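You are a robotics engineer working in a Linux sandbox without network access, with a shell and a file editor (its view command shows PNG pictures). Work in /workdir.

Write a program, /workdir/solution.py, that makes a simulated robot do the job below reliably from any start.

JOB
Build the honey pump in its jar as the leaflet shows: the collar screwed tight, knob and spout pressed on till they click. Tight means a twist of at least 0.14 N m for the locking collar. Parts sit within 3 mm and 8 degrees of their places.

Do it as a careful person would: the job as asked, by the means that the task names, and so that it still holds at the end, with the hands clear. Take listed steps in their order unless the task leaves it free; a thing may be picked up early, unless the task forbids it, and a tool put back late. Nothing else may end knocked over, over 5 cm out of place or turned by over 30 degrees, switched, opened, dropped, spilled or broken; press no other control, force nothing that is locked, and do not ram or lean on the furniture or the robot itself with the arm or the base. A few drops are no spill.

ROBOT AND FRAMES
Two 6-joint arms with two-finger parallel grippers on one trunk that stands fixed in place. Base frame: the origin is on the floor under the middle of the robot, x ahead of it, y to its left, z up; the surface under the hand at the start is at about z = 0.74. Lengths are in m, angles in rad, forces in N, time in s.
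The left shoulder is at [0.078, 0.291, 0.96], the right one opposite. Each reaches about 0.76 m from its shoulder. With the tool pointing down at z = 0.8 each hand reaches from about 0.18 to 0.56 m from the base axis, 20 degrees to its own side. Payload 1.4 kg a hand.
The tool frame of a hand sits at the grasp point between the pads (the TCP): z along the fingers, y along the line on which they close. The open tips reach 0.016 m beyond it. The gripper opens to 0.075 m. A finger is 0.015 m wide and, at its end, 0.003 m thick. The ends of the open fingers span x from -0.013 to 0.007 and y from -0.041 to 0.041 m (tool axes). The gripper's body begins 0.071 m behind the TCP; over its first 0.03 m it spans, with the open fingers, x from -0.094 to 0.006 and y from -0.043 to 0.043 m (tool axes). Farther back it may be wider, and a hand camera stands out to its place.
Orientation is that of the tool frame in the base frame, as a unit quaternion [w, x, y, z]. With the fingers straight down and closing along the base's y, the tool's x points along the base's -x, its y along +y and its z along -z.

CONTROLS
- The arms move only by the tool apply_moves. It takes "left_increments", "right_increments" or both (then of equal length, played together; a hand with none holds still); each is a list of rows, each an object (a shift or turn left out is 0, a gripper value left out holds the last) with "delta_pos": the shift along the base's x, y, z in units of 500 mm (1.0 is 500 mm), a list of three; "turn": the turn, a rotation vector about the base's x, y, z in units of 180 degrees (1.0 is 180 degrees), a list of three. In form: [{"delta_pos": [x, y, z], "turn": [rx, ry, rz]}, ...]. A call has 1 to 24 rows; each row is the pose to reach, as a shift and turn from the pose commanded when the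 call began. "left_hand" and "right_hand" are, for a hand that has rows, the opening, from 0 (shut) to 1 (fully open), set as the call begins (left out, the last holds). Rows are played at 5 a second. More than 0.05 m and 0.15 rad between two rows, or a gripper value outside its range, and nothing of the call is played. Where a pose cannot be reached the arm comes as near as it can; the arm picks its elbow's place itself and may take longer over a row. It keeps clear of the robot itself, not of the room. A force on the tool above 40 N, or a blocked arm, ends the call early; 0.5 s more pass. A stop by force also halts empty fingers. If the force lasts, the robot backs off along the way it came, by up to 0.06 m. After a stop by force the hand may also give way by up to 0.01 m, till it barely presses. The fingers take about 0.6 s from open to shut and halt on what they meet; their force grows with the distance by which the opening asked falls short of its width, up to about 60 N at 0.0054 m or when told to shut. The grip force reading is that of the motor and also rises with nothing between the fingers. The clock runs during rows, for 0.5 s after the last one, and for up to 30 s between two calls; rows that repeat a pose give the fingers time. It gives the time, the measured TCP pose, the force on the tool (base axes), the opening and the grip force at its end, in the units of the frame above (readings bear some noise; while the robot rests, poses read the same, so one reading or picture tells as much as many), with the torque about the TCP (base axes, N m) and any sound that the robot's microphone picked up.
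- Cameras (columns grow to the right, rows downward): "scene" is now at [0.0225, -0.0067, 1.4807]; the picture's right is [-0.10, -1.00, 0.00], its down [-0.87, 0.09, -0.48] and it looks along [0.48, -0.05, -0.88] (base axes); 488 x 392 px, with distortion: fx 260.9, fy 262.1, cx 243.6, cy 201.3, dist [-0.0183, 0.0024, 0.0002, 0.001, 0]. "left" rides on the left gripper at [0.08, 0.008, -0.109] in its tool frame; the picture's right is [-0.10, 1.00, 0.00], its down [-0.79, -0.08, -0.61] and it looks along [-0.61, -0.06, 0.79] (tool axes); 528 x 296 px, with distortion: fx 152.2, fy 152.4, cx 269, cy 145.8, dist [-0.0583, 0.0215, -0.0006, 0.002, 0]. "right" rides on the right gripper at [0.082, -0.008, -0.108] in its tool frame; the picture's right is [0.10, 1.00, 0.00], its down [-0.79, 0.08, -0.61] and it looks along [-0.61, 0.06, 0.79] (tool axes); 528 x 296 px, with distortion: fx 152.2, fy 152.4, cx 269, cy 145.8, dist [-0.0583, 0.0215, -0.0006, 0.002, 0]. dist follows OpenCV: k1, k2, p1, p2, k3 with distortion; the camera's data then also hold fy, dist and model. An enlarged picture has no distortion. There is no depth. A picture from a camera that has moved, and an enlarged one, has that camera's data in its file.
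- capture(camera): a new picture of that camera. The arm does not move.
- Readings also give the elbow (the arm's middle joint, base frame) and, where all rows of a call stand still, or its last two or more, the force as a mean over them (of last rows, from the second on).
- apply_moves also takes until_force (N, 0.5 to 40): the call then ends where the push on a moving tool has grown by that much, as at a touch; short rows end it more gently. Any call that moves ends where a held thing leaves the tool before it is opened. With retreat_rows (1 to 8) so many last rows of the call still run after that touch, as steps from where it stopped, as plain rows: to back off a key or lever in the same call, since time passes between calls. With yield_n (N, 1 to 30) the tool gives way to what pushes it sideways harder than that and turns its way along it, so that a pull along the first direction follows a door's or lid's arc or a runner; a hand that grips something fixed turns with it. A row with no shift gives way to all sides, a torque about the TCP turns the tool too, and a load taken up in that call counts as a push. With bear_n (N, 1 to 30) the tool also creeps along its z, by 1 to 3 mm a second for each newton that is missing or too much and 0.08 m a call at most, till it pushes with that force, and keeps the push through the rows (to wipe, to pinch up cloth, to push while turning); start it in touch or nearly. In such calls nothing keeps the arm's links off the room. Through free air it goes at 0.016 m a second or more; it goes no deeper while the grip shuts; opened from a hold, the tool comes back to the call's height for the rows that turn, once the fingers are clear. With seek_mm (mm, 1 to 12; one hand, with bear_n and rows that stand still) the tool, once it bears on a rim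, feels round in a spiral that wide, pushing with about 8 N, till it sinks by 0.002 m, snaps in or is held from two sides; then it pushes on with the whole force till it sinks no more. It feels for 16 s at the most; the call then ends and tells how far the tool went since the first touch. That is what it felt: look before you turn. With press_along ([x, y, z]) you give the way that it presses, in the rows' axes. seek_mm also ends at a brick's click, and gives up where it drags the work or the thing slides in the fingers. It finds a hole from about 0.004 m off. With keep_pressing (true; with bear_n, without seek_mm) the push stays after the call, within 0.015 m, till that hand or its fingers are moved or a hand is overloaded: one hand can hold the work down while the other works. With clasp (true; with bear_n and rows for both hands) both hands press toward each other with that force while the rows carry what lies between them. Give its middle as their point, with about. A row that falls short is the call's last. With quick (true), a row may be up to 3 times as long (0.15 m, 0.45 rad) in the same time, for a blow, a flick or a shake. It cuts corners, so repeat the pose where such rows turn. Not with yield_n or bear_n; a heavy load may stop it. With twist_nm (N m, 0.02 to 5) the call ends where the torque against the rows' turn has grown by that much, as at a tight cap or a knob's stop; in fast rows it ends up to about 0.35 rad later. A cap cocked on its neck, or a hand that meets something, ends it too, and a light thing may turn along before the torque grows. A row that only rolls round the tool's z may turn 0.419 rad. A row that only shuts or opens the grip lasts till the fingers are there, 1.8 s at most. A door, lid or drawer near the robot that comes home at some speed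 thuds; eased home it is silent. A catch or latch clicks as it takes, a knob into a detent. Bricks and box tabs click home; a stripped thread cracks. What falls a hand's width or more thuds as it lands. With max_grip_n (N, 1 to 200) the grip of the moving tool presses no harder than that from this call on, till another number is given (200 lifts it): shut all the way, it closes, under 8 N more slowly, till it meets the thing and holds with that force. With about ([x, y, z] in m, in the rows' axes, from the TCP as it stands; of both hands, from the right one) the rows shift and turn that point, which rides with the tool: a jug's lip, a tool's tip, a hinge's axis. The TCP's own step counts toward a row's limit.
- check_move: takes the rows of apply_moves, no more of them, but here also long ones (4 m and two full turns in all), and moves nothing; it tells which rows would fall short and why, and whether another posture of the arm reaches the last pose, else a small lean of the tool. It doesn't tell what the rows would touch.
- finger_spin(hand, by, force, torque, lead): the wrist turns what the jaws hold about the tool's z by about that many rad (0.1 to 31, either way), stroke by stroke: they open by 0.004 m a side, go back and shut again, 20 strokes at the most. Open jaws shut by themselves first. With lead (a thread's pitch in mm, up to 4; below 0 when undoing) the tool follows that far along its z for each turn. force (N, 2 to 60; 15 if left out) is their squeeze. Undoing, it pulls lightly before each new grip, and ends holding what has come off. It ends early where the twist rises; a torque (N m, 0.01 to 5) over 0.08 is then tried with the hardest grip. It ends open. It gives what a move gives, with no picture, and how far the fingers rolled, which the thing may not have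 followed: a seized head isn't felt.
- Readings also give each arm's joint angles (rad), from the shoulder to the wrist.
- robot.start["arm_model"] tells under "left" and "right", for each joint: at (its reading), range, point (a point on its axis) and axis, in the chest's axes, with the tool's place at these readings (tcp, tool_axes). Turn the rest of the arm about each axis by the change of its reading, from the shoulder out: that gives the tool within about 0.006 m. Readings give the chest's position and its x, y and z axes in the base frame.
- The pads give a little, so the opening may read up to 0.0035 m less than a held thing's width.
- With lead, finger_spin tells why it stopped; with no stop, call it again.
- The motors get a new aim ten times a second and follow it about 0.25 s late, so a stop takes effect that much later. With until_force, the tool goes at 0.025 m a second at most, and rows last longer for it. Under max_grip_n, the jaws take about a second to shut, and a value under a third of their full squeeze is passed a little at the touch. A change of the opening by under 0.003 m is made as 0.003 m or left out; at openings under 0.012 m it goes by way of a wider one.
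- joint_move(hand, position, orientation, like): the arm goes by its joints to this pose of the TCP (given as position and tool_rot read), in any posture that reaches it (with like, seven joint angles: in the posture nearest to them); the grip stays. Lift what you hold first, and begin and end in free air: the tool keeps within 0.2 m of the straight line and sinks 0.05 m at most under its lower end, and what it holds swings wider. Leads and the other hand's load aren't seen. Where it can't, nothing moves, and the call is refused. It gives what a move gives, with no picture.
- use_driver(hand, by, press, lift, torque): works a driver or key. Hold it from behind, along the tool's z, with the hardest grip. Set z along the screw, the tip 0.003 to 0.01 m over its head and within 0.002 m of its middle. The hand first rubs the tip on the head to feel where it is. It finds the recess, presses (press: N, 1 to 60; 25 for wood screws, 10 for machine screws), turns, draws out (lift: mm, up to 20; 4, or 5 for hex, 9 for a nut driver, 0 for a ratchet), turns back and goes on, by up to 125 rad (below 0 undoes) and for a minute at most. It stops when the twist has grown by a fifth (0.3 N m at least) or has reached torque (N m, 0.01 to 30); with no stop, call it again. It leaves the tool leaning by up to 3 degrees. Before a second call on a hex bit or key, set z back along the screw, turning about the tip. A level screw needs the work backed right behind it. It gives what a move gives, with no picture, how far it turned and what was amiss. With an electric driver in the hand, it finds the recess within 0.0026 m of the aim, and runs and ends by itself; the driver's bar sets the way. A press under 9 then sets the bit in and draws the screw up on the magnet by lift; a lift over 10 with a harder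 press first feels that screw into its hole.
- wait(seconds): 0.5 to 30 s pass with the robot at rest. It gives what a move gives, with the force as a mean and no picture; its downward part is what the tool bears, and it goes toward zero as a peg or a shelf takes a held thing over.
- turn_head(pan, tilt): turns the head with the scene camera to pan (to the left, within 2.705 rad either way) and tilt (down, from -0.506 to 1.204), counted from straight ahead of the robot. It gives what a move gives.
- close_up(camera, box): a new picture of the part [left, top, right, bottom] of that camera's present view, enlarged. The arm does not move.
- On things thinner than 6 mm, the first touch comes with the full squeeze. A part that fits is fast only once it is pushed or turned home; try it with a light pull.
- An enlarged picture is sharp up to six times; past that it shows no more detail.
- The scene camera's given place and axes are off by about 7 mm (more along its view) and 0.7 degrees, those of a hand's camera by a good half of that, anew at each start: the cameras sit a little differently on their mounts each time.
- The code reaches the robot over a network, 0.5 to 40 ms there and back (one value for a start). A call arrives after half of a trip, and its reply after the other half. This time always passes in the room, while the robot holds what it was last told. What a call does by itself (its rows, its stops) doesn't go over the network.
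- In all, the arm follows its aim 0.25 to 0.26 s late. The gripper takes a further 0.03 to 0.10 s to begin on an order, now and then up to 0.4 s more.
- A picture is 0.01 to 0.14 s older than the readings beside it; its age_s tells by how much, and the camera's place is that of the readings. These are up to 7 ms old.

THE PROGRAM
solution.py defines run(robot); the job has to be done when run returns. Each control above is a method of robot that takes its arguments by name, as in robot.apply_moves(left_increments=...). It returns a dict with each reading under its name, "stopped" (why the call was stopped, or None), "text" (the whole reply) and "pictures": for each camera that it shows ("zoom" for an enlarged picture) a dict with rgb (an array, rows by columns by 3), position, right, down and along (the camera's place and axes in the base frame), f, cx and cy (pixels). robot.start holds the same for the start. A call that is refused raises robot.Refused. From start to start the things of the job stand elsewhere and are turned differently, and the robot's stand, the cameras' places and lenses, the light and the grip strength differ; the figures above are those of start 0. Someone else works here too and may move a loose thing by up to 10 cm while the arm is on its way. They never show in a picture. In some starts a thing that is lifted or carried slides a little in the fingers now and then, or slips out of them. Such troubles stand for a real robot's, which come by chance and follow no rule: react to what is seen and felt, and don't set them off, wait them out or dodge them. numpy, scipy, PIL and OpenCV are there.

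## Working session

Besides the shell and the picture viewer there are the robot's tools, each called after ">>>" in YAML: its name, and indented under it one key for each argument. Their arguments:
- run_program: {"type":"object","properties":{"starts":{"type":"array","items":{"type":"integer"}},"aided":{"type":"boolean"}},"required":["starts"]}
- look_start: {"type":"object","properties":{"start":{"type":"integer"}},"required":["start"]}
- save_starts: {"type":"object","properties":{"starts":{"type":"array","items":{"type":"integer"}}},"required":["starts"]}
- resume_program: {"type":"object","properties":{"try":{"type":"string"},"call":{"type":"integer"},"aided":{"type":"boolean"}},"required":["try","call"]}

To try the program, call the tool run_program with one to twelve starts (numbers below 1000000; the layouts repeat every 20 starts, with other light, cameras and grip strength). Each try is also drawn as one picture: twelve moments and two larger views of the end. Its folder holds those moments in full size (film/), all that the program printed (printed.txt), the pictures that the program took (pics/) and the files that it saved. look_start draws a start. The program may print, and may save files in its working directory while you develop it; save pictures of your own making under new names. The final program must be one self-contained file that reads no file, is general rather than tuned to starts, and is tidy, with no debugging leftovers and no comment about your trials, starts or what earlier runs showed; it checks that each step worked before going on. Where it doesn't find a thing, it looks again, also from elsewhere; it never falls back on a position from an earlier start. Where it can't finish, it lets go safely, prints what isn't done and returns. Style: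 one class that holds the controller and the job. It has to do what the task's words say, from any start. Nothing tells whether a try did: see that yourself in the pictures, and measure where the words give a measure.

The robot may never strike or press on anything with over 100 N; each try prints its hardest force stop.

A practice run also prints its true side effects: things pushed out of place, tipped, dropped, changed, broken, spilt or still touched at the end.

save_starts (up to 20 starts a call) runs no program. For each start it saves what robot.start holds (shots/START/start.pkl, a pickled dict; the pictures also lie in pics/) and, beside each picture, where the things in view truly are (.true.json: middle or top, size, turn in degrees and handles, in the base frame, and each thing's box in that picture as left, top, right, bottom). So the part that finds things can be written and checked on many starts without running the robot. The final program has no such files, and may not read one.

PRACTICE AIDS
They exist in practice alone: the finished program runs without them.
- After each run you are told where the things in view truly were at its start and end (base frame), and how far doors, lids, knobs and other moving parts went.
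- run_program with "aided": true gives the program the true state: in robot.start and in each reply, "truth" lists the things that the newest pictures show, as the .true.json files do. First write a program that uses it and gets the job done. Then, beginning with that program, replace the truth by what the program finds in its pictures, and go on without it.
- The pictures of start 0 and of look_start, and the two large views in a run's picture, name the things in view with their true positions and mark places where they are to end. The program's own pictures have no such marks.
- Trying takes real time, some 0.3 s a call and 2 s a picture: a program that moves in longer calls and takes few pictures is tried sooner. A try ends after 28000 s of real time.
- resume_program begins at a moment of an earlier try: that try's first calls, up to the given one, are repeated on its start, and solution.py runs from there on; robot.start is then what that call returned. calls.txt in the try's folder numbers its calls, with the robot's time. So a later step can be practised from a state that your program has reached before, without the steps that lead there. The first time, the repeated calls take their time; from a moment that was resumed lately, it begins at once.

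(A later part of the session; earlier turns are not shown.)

```bash
cd /workdir && cat src/g_control.py
```

```text
# ---------------------------------------------------------------- the controller and the job

class HoneyPump:
    """Drives the robot through the leaflet. A step that can't be done raises RuntimeError."""

    def __init__(self, robot):
        self.robot = robot
        self.troubles = RuntimeError, ValueError, robot.Refused
        self.reply = robot.start
        self.arms = [self.make_arm(name, side) for name, side in SIDES.items()]
        self.scene = Record(name="scene", lens=robot.start["pictures"]["scene"], chain=None)
        self.fixtures = []
        self.parts = kit_parts()
        self.kit = Record(**{part.name.replace(" ", "_"): part for part in self.parts})
        self.chance = np.random.default_rng(0)
        self.clicked = self.swaying = False
        self.set_seats()

    def make_arm(self, name, side):
        lens, shoulder = self.reply["pictures"][name], pose((0.06, 0.3 * side, 0.96))
        told = self.told_tool(name)
        arm = Record(name=name, side=side, lens=lens, shoulder=shoulder, foot=shoulder, flaws=FLAW_MEAN,
                     doubt=np.diag(FLAW_SPREAD ** 2), flank=np.zeros(6), way=np.ones(6), part=None,
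                     angles=joint_angles(inverse(shoulder) @ told), width=FULL_OPENING, placed=False, push=0.0,
                     mount=node(inverse(told) @ told_camera(lens), 4 * MM, 0.1 * DEG))
        arm.aim = arm.wanted = arm.angles
        arm.rest = joint_angles(tool_pose((0.19, 0.2 * side, 0.07), 0.8 * side, 0.15))
        self.renew(arm)
        return arm

    # ---- readings

    def told_tool(self, name):
        turn = Rotation.from_quat(np.roll(self.reply[name + "_tool_rot"], -1))
        return pose(self.reply[name + "_position"], turn.as_matrix())

    def take(self, reply):
        self.reply = reply
        self.clicked |= re.search("heard:.*(snap|click)", reply["text"]) is not None
        for arm in self.arms:
            angles = joint_angles(inverse(arm.shoulder) @ self.told_tool(arm.name))
            moved = length(tool_at(angles)[:3, 3] - tool_at(arm.angles)[:3, 3]) > 0.15 * MM
            width, arm.width = arm.width, reply[arm.name + "_width"]
            if moved or abs(width - arm.width) > 0.15 * MM or np.abs(angles - arm.angles).max() > 0.004:
                self.swaying |= np.abs(angles - arm.angles).max() > 0.05
                note_travel(arm, angles)
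                self.renew(arm)

    def renew(self, arm):
        """Gives the arm new nodes for where it is now; earlier views keep the ones that they saw."""
        tool, _, doubt = tool_doubt(arm)
        arm.tool = node(tool)
        arm.tool.weight = np.linalg.inv(doubt)
        arm.chain = arm.tool, arm.mount
        frames = true_links(arm, arm.angles)
        pieces = [(arm.name + " finger", FINGER_SHAPES[side], arm.tool, node(pose(side * arm.width / 2 * Y)))
                  for side in (-1, 1)]
        pieces += [("palm", PALM, arm.tool), *[("limb", form, node(frames[k])) for k, form in LIMB_SHAPES.items()]]
        arm.things = [thing(*piece, margin=25 * MM) for piece in pieces]

    def other(self, arm):
        return self.arms[arm is self.arms[0]]

    def standing(self, *left_out):
        """The fixtures, and the parts that are known to lie or sit somewhere."""
        return self.fixtures + [thing(part.name, part.shape, *part.chain) for part in self.parts
                                if len(part.chain) == 1 and not any(part is item for item in left_out)]

    def carried(self, arm):
        return arm.things + [thing(part.name, part.shape, arm.tool, part.chain[1]) for part in [arm.part] if part]

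    def held_pose(self, arm):
        return arm.tool.pose @ arm.part.chain[1].pose

    def part_with(self, arm):
        """Notes that the held part is no longer in the hand; gives it."""
        part, frame, arm.part = arm.part, self.held_pose(arm), None
        part.chain, part.over_pump = (node(frame, 3 * MM, 5 * DEG),), on_pump(frame)
        return part

    def things(self):
        return self.standing() + self.carried(self.arms[0]) + self.carried(self.arms[1])

    # ---- moving

    def send(self, arm, aims, **options):
        """Plays joint aims as rows; tells whether all of them were played."""
        for first in range(0, len(aims), 24):
            start, tools = tool_at(arm.aim), tool_at(np.array(aims[first:first + 24]))
            rows = [{"delta_pos": ((tool - start)[:3, 3] / 0.5).tolist(),
                     "turn": (rotvec(tool[:3, :3] @ start[:3, :3].T) / np.pi).tolist()} for tool in tools]
            self.take(self.robot.apply_moves(**{arm.name + "_increments": rows}, **options))
            arm.aim = aims[first:first + 24][-1]
            halted = self.reply["stopped"] or "out of reach" in self.reply["text"] or "seek_mm" in options
            if halted:
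                arm.push = 0.0
                self.jump(arm, arm.angles)
            if arm.part and arm.width < arm.part.width - 3 * MM:
                part = self.part_with(arm)
                part.chain = ()
                raise RuntimeError(f"the {part.name} slipped out of the fingers")
            if halted:
                return False
        return True

    def jump(self, arm, angles):
        """A move by absolute pose, after which the robot's aim is known again."""
        arm.aim = arm.wanted = angles
        aim = np.clip(angles + yielding(arm, angles), JOINT_LOW, JOINT_HIGH)
        tool, side = arm.shoulder @ tool_at(aim), arm.side
        turn = np.roll(Rotation.from_matrix(tool[:3, :3]).as_quat(), 1)
        like = [-side * aim[0], aim[1], 0.0, aim[2], aim[3], np.pi / 2 + side * aim[4], -side * aim[5]]
        with contextlib.suppress(self.robot.Refused):
            self.take(self.robot.joint_move(hand=arm.name, position=tool[:3, 3].tolist(), orientation=turn.tolist(),
                                            like=list(map(float, like))))
            arm.aim = aim

    def drive(self, arm, route, pace=1.0, **options):
        """Follows joint angles, aiming ahead by what friction and load hold back; tells whether it got through."""
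        if leeway(np.array(route)).min() < -0.12:
            raise RuntimeError(f"the {arm.name} arm can't reach that far")
        aims = [arm.aim]
        for there in route:
            way = np.where(np.abs(there - arm.wanted) > 1e-3, np.sign(there - arm.wanted), arm.way)
            lead = way * FRICTION_LAG + yielding(arm, there)
            if (way != arm.way).any():
                aims += row_aims(aims[-1], arm.wanted + lead, 1.0)
            aims += row_aims(aims[-1], there + lead, pace)
            arm.wanted, arm.way = there, way
        return self.send(arm, aims[1:], **options)

    def line(self, arm, tool):
        """Joint angles along the straight line from where the tool was sent last to a pose."""
        start = true_links(arm, arm.wanted)[6]
        count = 1 + int(length(twist(start, tool) * (1, 1, 1, 0.1, 0.1, 0.1)) / (10 * MM))
        return [motor_angles(arm, between(start, tool, k / count)) for k in range(1, count + 1)]

    def glide(self, arm, tool, pace=0.25):
        return self.drive(arm, self.line(arm, tool), pace)

    def trim(self, arm, share):
        """The robot's aim drifts off the one reckoned here; a share of what the arm missed is put down to that."""
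        arm.aim = arm.aim + share * np.clip(arm.angles - arm.wanted, -0.06, 0.06)

    def line_up(self, arm, tool, direction, within, point=(0, 0, 0)):
        """Brings a point of the tool to its place by short runs in a direction, since joints stick on small steps."""
        held_back = 0
        for _ in range(8):
            miss = carry(arm.tool.pose, point) - carry(tool, point)
            if length(np.cross(miss, direction)) < within and length(miss) < 2 * MM + within:
                return
            held_back = (held_back + 1) * (miss @ direction < -6 * MM)
            if held_back > 3:
                raise RuntimeError(f"the {arm.name} hand has met something")
            self.trim(arm, 0.7 if length(miss) > 2 * MM else 0.35)
            goal, start = (motor_angles(arm, pose(-back * direction) @ tool) for back in (0, 8 * MM))
            way = np.where(goal > start, 1, -1)
            self.drive(arm, [start - 0.6 * way * FRICTION_LAG, *np.linspace(start, goal, 4)[1:]], 0.6)

    def gaps(self, arm, postures, things):
        """The room that the arm and its load have in each of these postures."""
        frames = true_links(arm, postures)
        gaps = [limb_room(frames, things), hand_room(frames[:, 6], arm.width, things)]
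        if arm.part:
            gaps.append(clearance(frames[:, 6] @ arm.part.chain[1].pose, arm.part.beads, things))
        return np.min(gaps, 0)

    def find_route(self, arm, goal, strays, margin):
        """The shortest way through free air over some postures of raised arm and some stray ones, or None."""
        things = self.standing() + self.carried(self.other(arm))
        ends = np.array([arm.angles, goal])
        room, tools = self.gaps(arm, ends, things) - 1.5 * MM, tool_at(ends)

        def clear(postures):
            from_ends = length(tool_at(postures)[:, None, :3, 3] - tools[:, :3, 3])
            return self.gaps(arm, postures, things) > np.minimum((room + margin * from_ends / 0.15).min(1), margin)
        upward = np.vstack([Z, *hoop(0.5, 1, count=6)[1:6 * bool(strays) + 1]])
        raised = pose(np.multiply.outer((0.03, 0.08, 0.14), upward)[:, :, None]) @ tools
        raised = joint_angles(raised).reshape(-1, 6)
        lifts = [end + (0, -up, out, (up - out) * keep, 0, 0) for end in (*ends, ends.mean(0))
                 for up, out in ((0.12, 0), (0.3, 0), (0.3, -0.25), (0.5, 0.3), (0.7, 0.2)) for keep in (0, 1)]
        stops = np.vstack([arm.rest, raised, lifts])
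        stops = np.vstack([stops, self.chance.choice(stops, strays) + self.chance.normal(0, 0.15, (strays, 6))])
        stops = stops.clip(JOINT_LOW, JOINT_HIGH)
        stops = np.vstack([ends, stops[clear(stops)]])
        costs = length((stops[:, None] - stops) * (1, 1, 0.7, 0.4, 0.3, 0.2)) + 0.1
        checked = {}
        while len(checked) < 150 + 3 * strays:
            total, before = dijkstra(costs, indices=0, return_predecessors=True)
            if not np.isfinite(total[1]):
                break
            order = [1]
            while order[0]:
                order.insert(0, before[order[0]])
            for a, b in zip(order, order[1:]):
                if (a, b) not in checked:
                    checked[a, b] = clear(np.linspace(stops[a], stops[b], 3 + int(costs[a, b] / 0.025))).all()
                if not checked[a, b]:
                    costs[a, b] = np.inf
                    break
            else:
                return stops[order[1:]]
        return None

    def follow(self, arm, goal, efforts=3):
        """Takes the arm to joint angles through free air; tells whether it got there."""
        for strays, margin, pace in ((0, 22 * MM, 1), (150, 22 * MM, 1), (150, 8 * MM, 0.4))[:efforts]:
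            route = self.find_route(arm, goal, strays, margin)
            if route is not None:
                arrived = self.drive(arm, route, pace * (0.7 if arm.part else 1))
                self.trim(arm, 0.5 * arrived)
                return arrived
        return False

    def park(self, arm):
        if np.abs(arm.angles - arm.rest).max() > 0.1:
            self.follow(arm, arm.rest)

    def travel(self, arm, tool):
        """Takes the tool to a pose, with the other arm out of its way."""
        self.park(self.other(arm))
        if not self.follow(arm, motor_angles(arm, tool)):
            raise RuntimeError(f"the {arm.name} arm did not get through")

    def set_fingers(self, arm, opening, force=200):
        opening = float(np.clip(opening / FULL_OPENING, 0, 1))
        self.drive(arm, [arm.wanted], max_grip_n=force, **{arm.name + "_hand": opening})
```

```bash
cd /workdir && cat src/d_vision.py
```

```text
# ---------------------------------------------------------------- seeing
# A node is a pose that a fit may change; a thing is a shape at the end of a chain of nodes.

def node(frame, shift=None, turn=None):
    """A pose, with its uncertainty along and about its own axes (none: it is held fixed)."""
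    made = Record(pose=frame.copy(), prior=frame.copy(), weight=None)
    if shift is not None:
        made.weight = np.diag(1 / np.r_[np.ones(3) * shift, np.ones(3) * turn] ** 2)
    return made


def placed(chain):
    frame = np.eye(4)
    for link in chain:
        frame = frame @ link.pose
    return frame


def thing(name, form, *chain, margin=0.0):
    return Record(name=name, shape=form, chain=chain, margin=margin)


def told_camera(picture):
    axes = np.c_[picture["right"], picture["down"], picture["along"]]
    return pose(picture["position"], Rotation.from_matrix(axes).as_matrix())


def zoom_box(lens, point, radius):
    """The box of a camera's picture that holds a ball, which is given in the camera's frame."""
    size = np.array(lens["rgb"].shape[1::-1])
    depth = max(point[2], 0.05)
    slope = np.clip(point[:2] / depth, -1.8, 1.8)
    bulge = np.polyval([lens["dist"][1], lens["dist"][0], 1], slope @ slope) if "dist" in lens else 1
    half = size * np.clip(lens["f"] * radius * length(point) / depth ** 2 / size[1], 1 / 12, 1 / 2)
    middle = np.clip(lens["f"] * bulge * slope + (lens["cx"], lens["cy"]), half, size - half)
    return np.r_[middle - half, middle + half].round().astype(int).tolist()


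def make_view(picture):
    rgb = np.ascontiguousarray(picture["rgb"])
    focal = np.array([picture["f"], picture.get("fy", picture["f"])])
    centre = np.array([picture["cx"], picture["cy"]]) - 0.5
    if picture.get("dist") is not None:
        lens = np.array([[focal[0], 0, centre[0]], [0, focal[1], centre[1]], [0, 0, 1]])
        maps = cv2.initUndistortRectifyMap(lens, np.array(picture["dist"], float), None, lens,
                                           rgb.shape[1::-1], cv2.CV_32FC1)
        rgb = cv2.remap(rgb, *maps, cv2.INTER_CUBIC, borderMode=cv2.BORDER_REPLICATE)
    smooth = cv2.GaussianBlur(rgb.astype(np.float32), (0, 0), 0.6)
    across, down = (cv2.Scharr(smooth, -1, *way, scale=1 / 32) for way in ((1, 0), (0, 1)))
    tensor = np.dstack([(across * across).mean(2), (across * down).mean(2), (down * down).mean(2)])
    tensor /= (cv2.GaussianBlur(smooth.mean(2), (0, 0), 1.5)[..., None] + 25) / 150
    grain = np.sqrt(np.percentile(tensor[..., 0] + tensor[..., 2], 30))
    told = told_camera(picture)
    return Record(rgb=rgb, focal=focal, centre=centre, size=np.array(rgb.shape[1::-1]), tensor=tensor,
                  faint=max(1.5, 2.5 * grain), told=told, chain=(node(told),), things=[])


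def project(view, points):
    """Pixels of points that are given in the camera's own frame."""
    return points[..., :2] / np.maximum(points[..., 2:], 1e-4) * view.focal + view.centre


def span(planes, eye, rays, margin):
    """Where rays from the eye enter and leave a convex solid, in parts of their length."""
    rate = rays @ planes[:, :3].T
    cut = -(planes[:, :3] @ eye + planes[:, 3] + margin) / np.where(np.abs(rate) < 1e-12, 1e-12, rate)
    return np.where(rate < -1e-12, cut, -np.inf).max(1), np.where(rate < -1e-12, np.inf, cut).min(1)


def hidden(eye, points, things, margin=0.3 * MM, start=0.0):
    """Which points the things hide from the eye; the first stretch of each ray may be left out."""
    blocked = np.zeros(len(points), bool)
    for other in (other for other in things if other.shape.opaque):
        back = inverse(placed(other.chain))
        origin = carry(back, eye)
        rays = carry(back, points) - origin
        lengths = (rays * rays).sum(1)
        for piece in other.shape.solids:
            way = piece.middle - origin
            near = np.flatnonzero(~blocked & (way @ way - (rays @ way) ** 2 / lengths < piece.reach ** 2))
            if len(near):
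                enter, leave = span(piece.planes, origin, rays[near], margin)
                enter, leave = np.maximum(enter, start / np.sqrt(lengths[near])), np.minimum(leave, 1)
                hit = enter < leave
                for hole in piece.holes:
                    first, last = span(hole, origin, rays[near], -margin)
                    hit &= (first > enter) | (last < leave)
                blocked[near[hit]] = True
    return blocked


def contour(form, eye):
    """The points and tangents of a shape's outline, seen from a point in its own frame."""
    points, tangents, radii = form.edges[:, :3], form.edges[:, 3:6], form.edges[:, 6:]
    toward = eye - points
    toward -= tangents * (toward * tangents).sum(1, keepdims=True)
    lean = np.minimum(radii / length(toward)[:, None], 1)
    toward = unit(toward)
    middle = points + radii * lean * toward
    aside = radii * np.sqrt(1 - lean ** 2) * np.cross(tangents, toward)
    round_ones = radii[:, 0] > 0
    return np.vstack([middle + aside, (middle - aside)[round_ones]]), np.vstack([tangents, tangents[round_ones]])


def outline(view, item, others):
    """The visible outline of a thing: points in the world, their pixels and normals."""
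    camera, frame = placed(view.chain), placed(item.chain)
    points, tangents = contour(item.shape, carry(inverse(frame), camera[:3, 3]))
    points, tangents = carry(frame, points), tangents @ frame[:3, :3].T @ camera[:3, :3]
    local = carry(inverse(camera), points)
    pixels = project(view, local)
    along = tangents[:, :2] - local[:, :2] * tangents[:, 2:] / np.maximum(local[:, 2:], 1e-4)
    keep = np.flatnonzero((local[:, 2] > 0.02) & (pixels > 3).all(1) & (pixels < view.size - 4).all(1)
                          & (length(along) > 0.25))
    keep = keep[~hidden(camera[:3, 3], points[keep], others, start=50 * MM)]
    return points[keep], pixels[keep], unit(along[keep, ::-1] * (1, -1))


def edge_marks(view, pixels, normals, reach):
    """Along each normal: the places (pixels) and worths (0 to 1) of the picture's edges."""
    steps = np.arange(-reach - 1, reach + 2, dtype=np.float32)
    grid = (pixels[:, None] + steps[:, None] * normals[:, None]).astype(np.float32)
    side = (normals[:, None, ::-1] * (1.3, -1.3)).astype(np.float32)
    tensor = sum(cv2.remap(view.tensor, grid + k * side, None, cv2.INTER_LINEAR) for k in (-1, 0, 1)) / 3
    nx, ny = normals[:, :1], normals[:, 1:]
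    power = np.maximum(tensor[..., 0] * nx * nx + 2 * tensor[..., 1] * nx * ny + tensor[..., 2] * ny * ny, 0)
    aligned = power / (tensor[..., 0] + tensor[..., 2] + 1e-6)
    level = np.sqrt(power)
    before, here, after = level[:, :-2], level[:, 1:-1], level[:, 2:]
    worth = np.clip(1 - view.faint / (here + 1e-6), 0, 1) * np.clip(4 * aligned[:, 1:-1] - 2.6, 0, 1)
    worth *= (here >= before) & (here > after)
    places = steps[1:-1] + np.clip((before - after) / (2 * (before - 2 * here + after) - 1e-6), -0.5, 0.5)
    best = np.argsort(-worth / (1 + np.abs(places) / reach), axis=1)[:, :6]
    return np.take_along_axis(places, best, 1), np.take_along_axis(worth, best, 1)


def gather(views, free, slack, names):
    """For every outline point: how the free nodes move it, and the edges that lie near it."""
    rows = []
    for view in views:
        camera = placed(view.chain)
        for item in view.things:
            moved = [(link, chain[:k + 1], sign) for chain, sign in ((item.chain, 1), (view.chain, -1))
                     for k, link in enumerate(chain) if id(link) in free
                     and not any(link is other for other in (view.chain if sign > 0 else item.chain))]
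            if not moved or not len(item.shape.edges) or (names and item.name not in names):
                continue
            points, pixels, normals = outline(view, item, view.things)
            if len(points) < 4:
                continue
            local = carry(inverse(camera), points)
            scaled = normals * view.focal / local[:, 2:]
            pull = np.c_[scaled, -(scaled * local[:, :2]).sum(1) / local[:, 2]] @ camera[:3, :3].T
            slopes = np.zeros((len(points), 6 * len(free)))
            for link, chain, sign in moved:
                frame = placed(chain)
                way = sign * pull @ frame[:3, :3]
                column = 6 * free[id(link)]
                slopes[:, column:column + 6] = np.c_[way, np.cross(carry(inverse(frame), points), way)]
            spread = np.clip(slack * view.focal[0] / local[:, 2], 0.8, 14)
            places, worths = edge_marks(view, pixels, normals, int(2 * spread.max()) + 3)
            rows.append((slopes, places, worths, spread, np.full(len(points), min(1, 60 / len(points)) ** 0.5)))
    return [np.concatenate(column) for column in zip(*rows)]


def fit(views, nodes, slacks=(2 * MM, 0.7 * MM, 0), names=None, hold=None):
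    """Moves the nodes till the outlines lie on the pictures' edges; gives the information matrix."""
    free = {id(link): k for k, link in enumerate(nodes)}
    prior = np.zeros((6 * len(nodes),) * 2)
    for k, link in enumerate(nodes):
        prior[6 * k:6 * k + 6, 6 * k:6 * k + 6] = link.weight
    information = prior
    for slack in slacks:
        found = gather(views, free, slack, names)
        if not found:
            break
        slopes, places, worths, spread, share = found
        home = np.concatenate([twist(link.pose, link.prior) for link in nodes])
        step = np.zeros(len(home))
        for narrowing in (1, 1, 0.8, 0.8, 0.6, 0.6, 0.5, 0.5):
            width = np.maximum(spread * narrowing, 0.8)
            belief = worths * np.exp(-0.5 * ((places - (slopes @ step)[:, None]) / width[:, None]) ** 2)
            total = belief.sum(1)
            weights = share * total / (total + 0.15) / (1.5 * width) ** 2
            information = prior + (slopes.T * weights) @ slopes
            aim = (belief * places).sum(1) / (total + 1e-9)
            step = np.linalg.solve(information, prior @ home + slopes.T @ (weights * aim))
        for k, link in enumerate(nodes):
            link.pose = twisted(link.pose, step[6 * k:6 * k + 6])
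        if hold:
            hold()
    return information - prior


def agreement(views, name, tolerance=1.2):
    """The part of a thing's visible outline that lies on edges, and the number of its points."""
    hits = []
    for view in views:
        for item in view.things:
            if item.name == name:
                _, pixels, normals = outline(view, item, view.things)
                if len(pixels):
                    places, worths = edge_marks(view, pixels, normals, 3)
                    hits.append((np.minimum(2 * worths, 1) * np.exp(-0.5 * (places / tolerance) ** 2)).max(1))
    hits = np.concatenate(hits + [[]])
    return (hits.mean() if len(hits) else 0.0), len(hits)


def edge_distances(view, ignored=False):
    """For each of eight directions, every pixel's distance to the nearest edge that faces it."""
    xx, xy, yy = np.moveaxis(view.tensor, 2, 0)
    level, facing = np.sqrt(xx + yy), 0.5 * np.arctan2(2 * xy, xx - yy)
    columns, rows = np.meshgrid(*[np.arange(n, dtype=np.float32) for n in view.size])
    ridge = (level > 1.8 * view.faint) > ignored
    for sign in (-1, 1):
        ridge &= level >= cv2.remap(level, columns + sign * np.cos(facing), rows + sign * np.sin(facing),
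                                    cv2.INTER_LINEAR)
    return np.array([cv2.distanceTransform((~ridge | (np.cos(2 * facing - k * np.pi / 4) < 0.77)).astype(np.uint8),
                                           cv2.DIST_L2, 3) for k in range(8)])


def look_up(maps, pixels, normals):
    """The values of eight maps, one for each direction, at outline pixels (0 outside of the picture)."""
    bins = np.round(np.arctan2(normals[..., 1], normals[..., 0]) * (8 / np.pi)).astype(int) % 8
    size = maps.shape[:0:-1]
    spots = np.clip(pixels + 0.5, -1, size).astype(int)
    inside = (spots.min(-1) > 0) & (spots[..., 0] < size[0]) & (spots[..., 1] < size[1])
    return inside * maps[bins, inside * spots[..., 1], inside * spots[..., 0]]


def try_motions(view, motions, tolerance, names=None, most=120):
    """Scores motions of the named things, given in the world, by how their outlines meet edges."""
    found = [outline(view, item, view.things) for item in view.things
             if len(item.shape.edges) and (not names or item.name in names)]
    found = [[column[thinned(len(column), most)] for column in columns] for columns in found]
    points, _, normals = map(np.concatenate, zip(*found))
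    motions = inverse(placed(view.chain)) @ motions
    local = points @ motions[:, :3, :3].transpose(0, 2, 1) + motions[:, None, :3, 3]
    closeness = 1 / (1 + (edge_distances(view) / tolerance) ** 2)
    return look_up(closeness, project(view, local), normals).sum(1) / (len(points) + 1)


def clearance(frames, balls, things, enough=30 * MM):
    """For each frame: the least gap between the beads that it carries and the things, or some gap well below zero."""
    stack, middle = frames.reshape(-1, 4, 4), (balls[:, :3].min(0) + balls[:, :3].max(0)) / 2
    middles, reach = carry(stack, middle), (length(balls[:, :3] - middle) + balls[:, 3]).max()
    gaps = np.full(len(stack), enough)
    for item in things:
        back, radii = inverse(placed(item.chain)), balls[:, 3] + item.margin
        beyond = box_distance(item.shape, carry(back, middles)) - reach - item.margin
        near = np.flatnonzero((beyond < gaps) & (gaps > -10 * MM))
        points = carry(back @ stack[near], balls[:, :3])
        rows, columns = np.nonzero(box_distance(item.shape, points) - radii < gaps[near, None])
        points, rows, radii = points[rows, columns], near[rows], radii[columns]
        for piece in item.shape.solids if len(rows) else ():
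            outside = box_distance(piece, points)
            close = outside - radii < gaps[rows]
            spots = np.c_[points[close], np.ones(close.sum())]
            gap = np.maximum((piece.planes @ spots.T).max(0), outside[close])
            for hole in piece.holes:
                gap = np.maximum(gap, -(hole @ spots.T).max(0))
            np.minimum.at(gaps, rows[close], gap - radii[close])
    return gaps.reshape(frames.shape[:-2])


def box_distance(form, points):
    """How far points are outside of the box that holds a shape or a solid."""
    x, y, z = (np.abs(points[..., k] - form.middle[k]) - form.half[k] for k in range(3))
    return np.maximum(np.maximum(x, y), z)


def colours(view, points):
    """The picture's colours at points in the world (black outside of it)."""
    pixels = project(view, carry(inverse(placed(view.chain)), points.reshape(-1, 3))).astype(np.float32)
    return cv2.remap(view.rgb, pixels.reshape(len(points), -1, 2), None, cv2.INTER_LINEAR).reshape(points.shape)


def board_guesses(view):
    """Poses of the kit, in the frame of the view, at which the board covers the most blue."""
    cell, height = 5 * MM, TABLE_HEIGHT + BOARD_THICK * MM
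    xs, ys = steps(-0.1, 1.1, cell), steps(-0.8, 0.8, cell)
    red, green, blue = colours(view, grid(xs, ys, [height]).reshape(len(xs), len(ys), 3)).astype(np.float32).T
    bluish = (((blue - red) > 0.12 * (red + green + blue + 30)) & (blue > green)).T.astype(np.float32) - 0.25
    offsets = grid(steps(-0.34, 0.34, cell), steps(-0.34, 0.34, cell), [0])
    found = []
    for yaw in steps(-45, 45, 3) * DEG:
        x, y, _ = (offsets @ rot(yaw * Z)).T / MM
        inside = (x > BOARD_X[0]) & (x < BOARD_X[1]) & (y > BOARD_Y[0]) & (y < BOARD_Y[1])
        cover = cv2.filter2D(bluish, -1, inside.reshape(137, 137).astype(np.float32) / inside.sum())
        row, column = np.unravel_index(cover.argmax(), cover.shape)
        found.append((cover.max(), pose((xs[row], ys[column], height), rot(yaw * Z))))
    return [frame for cover, frame in sorted(found, key=lambda item: -item[0])[:3] if cover > 0.1]


def lock_on(views, link, motions, slack):
    """Places a camera's node from afar: tries its motions, and refines the best few by the kit's edges."""
    start, best = link.pose, (-1.0, link.pose)
    scores = sum(try_motions(view, start @ inverse(start @ motions), 2.5, LANDMARKS) for view in views)
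    for k in np.argsort(-scores)[:4]:
        link.pose = start @ motions[k]
        fit(views, [link], slack * np.array([1, 0.6, 0.35, 0.2, 0]), LANDMARKS)
        best = max(best, (kit_agreement(views), link.pose), key=lambda item: item[0])
    link.pose = best[1]
    return best[0]


def kit_agreement(views):
    shares, counts = np.transpose([agreement(views, name) for name in LANDMARKS])
    return shares @ np.minimum(counts, 60) / max(np.minimum(counts, 60).sum(), 100)
```

```bash
cd /workdir && cat src/a_head.py src/i_survey.py src/l_job.py
```

```text
"""Builds the honey pump in its jar, step by step as the leaflet shows.

All places are held in the kit's frame: its origin is on the board under the middle of the jar,
x points away from the robot and z up. Cameras and parts are placed in it by fitting the outlines
of their models to the edges in the pictures.
"""
import contextlib
import itertools
import re
from types import SimpleNamespace as Record

import cv2
import numpy as np
from scipy.sparse.csgraph import dijkstra
from scipy.spatial import ConvexHull
from scipy.spatial.transform import Rotation

MM = 0.001
DEG = np.pi / 180
X, Y, Z = np.eye(3)
REACH = np.repeat([1, 0.04], 3)


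# ---------------------------------------------------------------- rigid motions
# These take single vectors and poses (4 x 4) as well as stacks of them.

def rot(vectors):
    vectors = np.array(vectors, float)
    return Rotation.from_rotvec(vectors.reshape(-1, 3)).as_matrix().reshape(vectors.shape + (3,))


def rotvec(matrices):
    return Rotation.from_matrix(matrices.reshape(-1, 3, 3)).as_rotvec().reshape(matrices.shape[:-1])


def pose(position=(0, 0, 0), rotation=np.eye(3)):
    frame = np.zeros(np.broadcast_shapes(np.shape(position)[:-1], rotation.shape[:-2]) + (4, 4))
    frame[..., :3, :3], frame[..., :3, 3], frame[..., 3, 3] = rotation, position, 1
    return frame


def spin(axis, angles):
    return pose(rotation=rot(np.multiply.outer(angles, axis)))


def inverse(frame):
    back = frame[..., :3, :3].swapaxes(-1, -2)
    return pose(-(back @ frame[..., :3, 3:])[..., 0], back)


def carry(frame, points):
    points = np.asarray(points, float)
    shift = frame[..., :3, 3] if points.ndim == 1 else frame[..., None, :3, 3]
    return points @ frame[..., :3, :3].swapaxes(-1, -2) + shift


def twist(first, second):
    """The shift and turn from one pose to another, in the axes of the first."""
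    step = inverse(first) @ second
    return np.concatenate([step[..., :3, 3], rotvec(step[..., :3, :3])], -1)


def twisted(frame, step):
    return frame @ pose(step[..., :3], rot(step[..., 3:]))


def between(first, second, share):
    return twisted(first, share * twist(first, second))


def length(vectors):
    return np.linalg.norm(vectors, axis=-1)


def unit(vectors):
    return np.asarray(vectors, float) / (length(vectors)[..., None] + 1e-12)


def angle_between(first, second):
    return np.arccos(np.clip((unit(first) * unit(second)).sum(-1), -1, 1))


def swing(first, second):
    """The shortest rotation that takes one direction to another."""
    axis = np.cross(first, np.add(second, (1e-8, 0.7e-8, 0.4e-8)))
    return rot(unit(1e6 * axis) * angle_between(first, second)[..., None])


def grid(*ranges):
    return np.array(list(itertools.product(*ranges)), float)


def twist_grid(*ranges):
    """All shifts (mm) and turns (degrees) from six ranges."""
    return grid(*ranges) * np.repeat([MM, DEG], 3)


def steps(low, high, step):
    return np.arange(low, high + step / 2, step)


def thinned(count, most):
    return np.unique(np.linspace(0, count - 1, min(count, most)).astype(int))

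    # ---- finding the parts

    def look_over(self, gaze, places):
        """Views of the whole board from the scene camera, and from both hands along a line of sight."""
        def worth(sights):
            return sights[:, :3, 2] @ gaze + 0.5 * np.abs(sights[:, 1, 1] * gaze[2])
        for arm in self.arms:
            self.park(arm)
        views, screens = self.scene_views(), self.standing(*[part for part in self.parts if not part.done])
        for arm in self.arms:
            for around in np.multiply(places, (1, arm.side, 1)):
                if self.go_to_watch(arm, around, (0.34, 0.39, 0.45), worth, screens):
                    views += self.look(arm, around, 0.135)[1:]
            self.park(arm)
        return views

    def survey(self, views):
        """Places every loose part that the views show; one that they don't speak against stays where it was."""
        loose = [part for part in self.parts if not part.done and len(part.chain) < 2]
        earlier = {part.name: part.chain for part in loose}
        for part in loose:
            part.guesses = [placed(part.chain)] if part.chain else part.guesses
            part.chain, views = (), showing(views, part)
        order = "knob ring lid body collar spout plunger spring ball".split()
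        for afresh in False, True:
            for part in sorted(loose, key=lambda part: order.index(part.name.split()[-1])):
                if not part.chain and (afresh or part.guesses):
                    found = [clues(view) for view in views]
                    frames = part.guesses + (part.homes + likely_poses(part, found, self.chance) if afresh else [])
                    score, link = best_fit(part, frames, found)
                    if score > (0.1 if afresh else 0.18):
                        part.chain = link,
                    elif score > -0.05 and not afresh:
                        part.chain = earlier[part.name]
                    views = showing(views, part, *part.chain)
        for part in loose:
            part.views = views
        return views

    def confirm(self, arm, part, afresh=False):
        """Refines a loose part's place by a hand's camera; one that isn't there is forgotten."""
        if on_pump(placed(part.chain)):
            return self.watch(part, placed(part.chain), [arm])
        middle, radius = carry(placed(part.chain), part.shape.middle), part.shape.reach + 30 * MM
        views = part.views or [self.snap(self.scene, middle, radius)]
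        views = showing(views + self.look(arm, middle, radius)[1:], part)
        found, link = [clues(view) for view in views], node(placed(part.chain), 3 * MM, 5 * DEG)
        if afresh:
            near = SEARCH_AREA[length((SEARCH_AREA - middle)[:, :2]) < 20 * MM]
            score, best = best_fit(part, [link.pose, *likely_poses(part, found, self.chance, near)], found)
            link = best if score > 0 else link
        fit_part(part, link, showing(views, part, link), (3 * MM, 2 * MM, 1 * MM, 0.5 * MM, 0))
        part.chain, part.views = (link,), views
        outlined, visible = agreement(showing(views[-1:], part, link), part.name)
        if outlined < (0.29 if afresh else 0.22 * (visible > 30)) and support(part, link.pose, found[-1]) < 0.08:
            part.chain, part.views, part.guesses = (), views[-1:], []
        return bool(part.chain)

    def watch(self, part, frame, hands):
        """Places a part that is on the pump, near a pose; one that the cameras don't show there is forgotten."""
        link = node(frame, *part.seat.play)
        around, radius = carry(frame, part.shape.middle), part.shape.reach + 25 * MM
        views = [self.look(hand, around, radius)[1] for hand in hands] + [self.snap(self.scene, around, radius)]
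        views = showing(views, part, link)
        shifts = grid(steps(-4, 4, 1), steps(-4, 4, 1), steps(-8, 16, 1)) * MM
        scores = sum(try_motions(view, pose(shifts), 1.5, [part.name]) for view in views) - length(shifts * (30, 30, 8))
        scores -= 30 * np.maximum(part.seat.height - frame[2, 3] - shifts[:, 2], 0)
        link.pose, link.prior = pose(shifts[scores.argmax()] * [(1, 1, 1), Z]) @ frame
        fit(views, [link], np.array([1.5, 1, 0.6, 0]) * MM, [part.name])
        part.chain = (link,) if agreement(views, part.name)[0] > part.seat.plainness else ()
        return bool(part.chain)

    def view_closely(self, point, distances, worth, **options):
        """Sends the nearer hand, or else the other one, to look at a point; gives those that got there."""
        for arm in sorted(self.arms, key=lambda arm: length(arm.foot[:3, 3] - point)):
            self.park(self.other(arm))
            if not arm.part and self.go_to_watch(arm, point, distances, worth, **options):
                return [arm]
        return []

    def inspect(self, part):
        """Has a close look at a loose part, from a side from which it has not been seen yet."""
        middle = carry(placed(part.chain), part.shape.middle)
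        seen = unit([X, *[middle - placed(view.chain)[:3, 3] for view in part.views]])

        def worth(sights):
            return np.minimum(angle_between(sights[:, None, :3, 2], seen).min(1), 0.6)
        hands = self.view_closely(middle, (0.26, 0.32, 0.4), worth, screens=self.standing(part))
        return not hands or self.confirm(hands[0], part, afresh=True)

    def locate(self, part):
        views = []
        for gaze, places in ROUNDS:
            if part.chain and self.inspect(part):
                return
            refuting = part.views * (len(part.views) == 1)
            views = self.survey(views + refuting + self.look_over(gaze, places))
        if not part.chain or not self.inspect(part):
            raise RuntimeError(f"the {part.name} was not found")

    def find_parts(self):
        views = []
        for gaze, places in ROUNDS:
            if not all(part.chain for part in self.parts):
                views = self.survey(views + self.look_over(gaze, places))

    # ---- the job

    def set_seats(self):
        """For each part: the gates that it passes, how deep it may be let go, and the height at which it rests."""
        kit, jar = self.kit, Record(name="jar", chain=())

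        def gate(host, point, height, within, looks=4):
            return Record(host=host, point=np.multiply(point, MM), height=height * MM, within=within * MM, looks=looks)

        def seat(height, depths, *gates, clicks=False, shades=None, plainness=0.37, play=((0.8, 0.8, 1), 2.5)):
            return Record(height=height * MM, depths=np.multiply(depths, MM), gates=gates, clicks=clicks, shades=shades,
                          plainness=plainness, play=(np.multiply(play[0], MM), np.multiply(play[1], DEG)))
        barrel, outlet, rod = (kit.body, (*BARREL, 112)), (kit.body, (*OUTLET, 103.7)), (kit.plunger, (0, 0, 85))
        kit.body.seat = seat(4.3, [13], gate(jar, (0, 0, JAR_TOP), 0, 6, 1), gate(jar, (0, 0, 15), 0, 0.6, 1),
                             plainness=0.45, play=((0.6, 0.6, 0.05), (0.05, 0.05, 1)))
        kit.first_ball.seat = seat(20, [-4, -8], gate(*barrel, -8, 2.5, 1), shades=(3, 13.8))
        kit.second_ball.seat = seat(20, [-4, -8], gate(*outlet, -8, 2, 1), shades=(3, 10.7))
        kit.spring.seat = seat(28, [30, 22, 15], gate(*barrel, 0, 0.6), shades=(10.6, 13.8))
        kit.plunger.seat = seat(83, [35, 25], gate(*barrel, 0, 0.4))
        kit.lid.seat = seat(90.3, [26, 20, 14], gate(kit.body, (0, 7, 165), 0, 3, 1),
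                            gate(kit.body, (0, 0, 112), 0, 0.6), plainness=0.57)
        kit.collar.seat = seat(100.2, [14, 10], gate(*rod, 23, 1), gate(*barrel, 0, 0.6))
        kit.ring.seat = seat(120.4, [25, 18, 12], gate(*rod, 0, 0.8))
        kit.knob.seat = seat(158, [11], gate(*rod, 0, 0.6), clicks=True)
        kit.spout.seat = seat(108.4, [17], gate(*outlet, -16, 0.8), clicks=True, plainness=0.3)

    def holding(self, arm):
        """The grip as it now is."""
        return Record(tools=inverse(arm.part.chain[1].pose)[None], widths=np.array([arm.width]))

    def holder(self, part):
        return next((arm for arm in self.arms if arm.part is part), None)

    def set_down(self, arm, spots, costs=0.0, limit=np.inf):
        """Sets the held part down at the best of some spots, if that costs less than a limit."""
        part = arm.part
        frames = spots[:, None] @ part.symmetries
        costs = self.hold_costs(arm, frames, self.holding(arm), self.standing(part))[..., 0].T + costs
        if costs.min(initial=np.inf) >= limit:
            return False
        tool = frames[np.unravel_index(costs.T.argmin(), costs.T.shape)] @ inverse(part.chain[1].pose)
        self.travel(arm, pose(LIFT * Z) @ tool)
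        self.glide(arm, pose(8 * MM * Z) @ tool)
        self.glide(arm, pose(-1 * MM * Z) @ tool, 0.06)
        if arm.tool.pose[2, 3] > tool[2, 3] + 8 * MM:
            raise RuntimeError(f"the {part.name} did not come down on the board")
        self.let_go(arm)
        return True

    def bring(self, part):
        """Gets a part into a hand that can put it on its seat; gives the arm, the part's turn and its depth."""
        for _ in range(7):
            if not self.holder(part):
                self.locate(part)
                plan = self.plan_pick(part)
                if (plan.risk > 7 or plan.cost > 26) and self.drag(part, plan):
                    continue
                self.lift(self.pick(part, plan))
                part.tried.pop()
            arm = self.holder(part)
            self.measure(arm, carry(self.held_pose(arm), part.shape.middle), part.shape.reach + 25 * MM)
            costs = self.seat_costs(arm, part, self.holding(arm))[..., 0]
            if costs.min() > 20 and self.set_down(arm, *self.detours(part, self.direct_costs(part))[:2], costs.min()):
                continue
            if not np.isfinite(costs.min()):
                break
            depth, turn = np.unravel_index(costs.argmin(), costs.shape)
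            return arm, part.symmetries[turn], part.seat.depths[depth]
        raise RuntimeError(f"no grip was found with which the {part.name} goes in")

    def peer(self, part):
        """Looks down a tube for a part: the metal that it shades is as bright as the tube's rim while it is bare."""
        gate, rest = part.seat.gates[0], self.rest_pose(part)
        mouth, (inner, outer) = carry(placed(gate.host.chain), gate.point), part.seat.shades
        for arm in self.view_closely(mouth, (0.17, 0.2, 0.24), lambda sights: -40 * sights[:, 2, 2],
                                     squints=steps(-40, 40, 20) * DEG):
            view = self.look(arm, mouth, 30 * MM)[1]
            shaded = carry(rest, hoop(inner, 0) * MM)
            shaded = shaded[~hidden(placed(view.chain)[:3, 3], shaded, view.things, start=50 * MM)]
            if len(shaded):
                return colours(view, shaded).mean() < 0.32 * colours(view, mouth + hoop(outer, 0) * MM).mean()
        return False

    def seated(self, part, hands=()):
        """Whether the cameras show a part on its seat; one that is yet to click may stand a little proud."""
        rest = self.rest_pose(part)
        if part.seat.shades:
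            part.chain = ()
            return self.peer(part)
        hands = hands or self.view_closely(carry(rest, part.shape.middle).clip((-1, -1, 0.1)), (0.2, 0.25, 0.3),
                                           lambda sights: -np.abs(sights[:, 2, 2] + 0.6))
        if not self.watch(part, rest, hands):
            return False
        proud = 2 * (part.seat.clicks and not self.clicked)
        off = twist(rest, placed(part.chain)) / np.r_[np.array([3, 3, 3 + proud]) * MM, np.array([6, 6, 5]) * DEG]
        return np.abs(off[:5 if part.round else 6]).max() < 1

    def leave(self, arm, helpers=()):
        """Leaves the held part on its seat, pressed if it clicks, and sees that it is there."""
        part = arm.part
        if part.seat.clicks:
            self.press(arm)
        self.let_go(arm)
        if not self.seated(part, [arm, *helpers]):
            raise RuntimeError(f"the {part.name} is not home")

    def install(self, part):
        """Puts a part on its seat; if it doesn't click by the grip that brought it, it is gripped anew."""
        near = on_pump(placed(part.chain)) if part.chain else part.over_pump
        if self.holder(part) or not near or not self.seated(part):
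            arm, turn, depth = self.bring(part)
            self.clicked = False
            self.follow_kit()
            self.leave(arm, self.put(arm, turn, depth))
        if part.seat.clicks and not self.clicked:
            self.leave(self.pick(part, self.plan_pick(part)))
            if not self.clicked:
                raise RuntimeError(f"the {part.name} has not clicked")
        part.done = True

    def turn_collar(self, arm, stroke, force, legs, pace, **options):
        """One stroke in some legs, and the way back with open fingers.

        Gives the twist that was read last, infinite if the robot stopped; a leg that reads tight is the last.
        """
        self.grasp(arm, COLLAR_WIDTH, force)
        arm.push = 4.0
        for leg in legs:
            free = self.drive(arm, leg, pace, **options)
            felt = self.reply[arm.name + "_ft_torque"][2] if free else np.inf
            if felt > TIGHT:
                break
        arm.push = 0.0
        self.set_fingers(arm, COLLAR_WIDTH + RELEASE)
        reached = length(stroke - arm.angles).argmin()
        self.drive(arm, [*stroke[reached:0:-2], stroke[0]])
        return felt

    def tighten(self, collar):
        """Screws the collar down; once it resists, its twist is measured in a slow turn with a hard grip."""
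        arm, grips = self.plan_strokes()
        self.set_fingers(arm, COLLAR_WIDTH + RELEASE)
        home = pose(np.r_[self.rest_pose(collar)[:2, 3], COLLAR_HOME])
        self.travel(arm, home @ grips[0] @ pose(-APPROACH * Z))
        self.look(arm, home[:3, 3], 50 * MM)
        self.close_in(arm, home @ grips[0], grips[0, :3, 2])
        stroke = np.array([motor_angles(arm, home @ grip) for grip in grips])
        for _ in range(350 // len(stroke)):
            if (self.turn_collar(arm, stroke, 28, [stroke[::2]], 0.9, twist_nm=0.2) > 0.5 * TIGHT
                    and TIGHT < self.turn_collar(arm, stroke, 45, stroke[1:11, None], 0.25) < np.inf):
                break
        else:
            raise RuntimeError("the collar does not come tight")
        self.back_off(arm, COLLAR_WIDTH + RELEASE)
        collar.seat.height = COLLAR_HOME
        if not self.seated(collar):
            raise RuntimeError("the collar is tight, but not down on the lid")

    def stand_down(self):
        """Clears the hands from the work; what they hold is set down on the board."""
        for arm in self.arms:
            arm.push = 0.0
            with contextlib.suppress(*self.troubles):
                close = self.gaps(arm, arm.angles[None], self.standing())[0] < 12 * MM
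                if arm.part:
                    if close or on_pump(self.held_pose(arm)):
                        self.lift(arm)
                    self.set_down(arm, self.free_spots(arm.part, arm.part.rests))
                elif close:
                    self.back_off(arm, arm.width + RELEASE)
        for arm in self.arms:
            with contextlib.suppress(*self.troubles):
                self.park(arm)

    def persist(self, step, *arguments):
        """Tries a step till it works; tells whether it did."""
        for _ in range(ATTEMPTS):
            try:
                if self.scene.chain and step != self.find_kit:
                    self.follow_kit()
                step(*arguments)
                return True
            except self.troubles as trouble:
                print(f"Trouble: {trouble}.")
                self.stand_down()
        return False

    def build(self):
        tasks = [("find the kit", self.find_kit), ("find the parts", self.find_parts)]
        for part in self.parts:
            tasks.append((f"fit the {part.name}", self.install, part))
            if part is self.kit.collar:
                tasks.append(("tighten the collar", self.tighten, part))
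        while tasks and self.persist(*tasks[0][1:]):
            tasks.pop(0)
        self.stand_down()
        print("Not done: " + ", ".join(task[0] for task in tasks) if tasks else "The pump is built.")


def run(robot):
    HoneyPump(robot).build()
```

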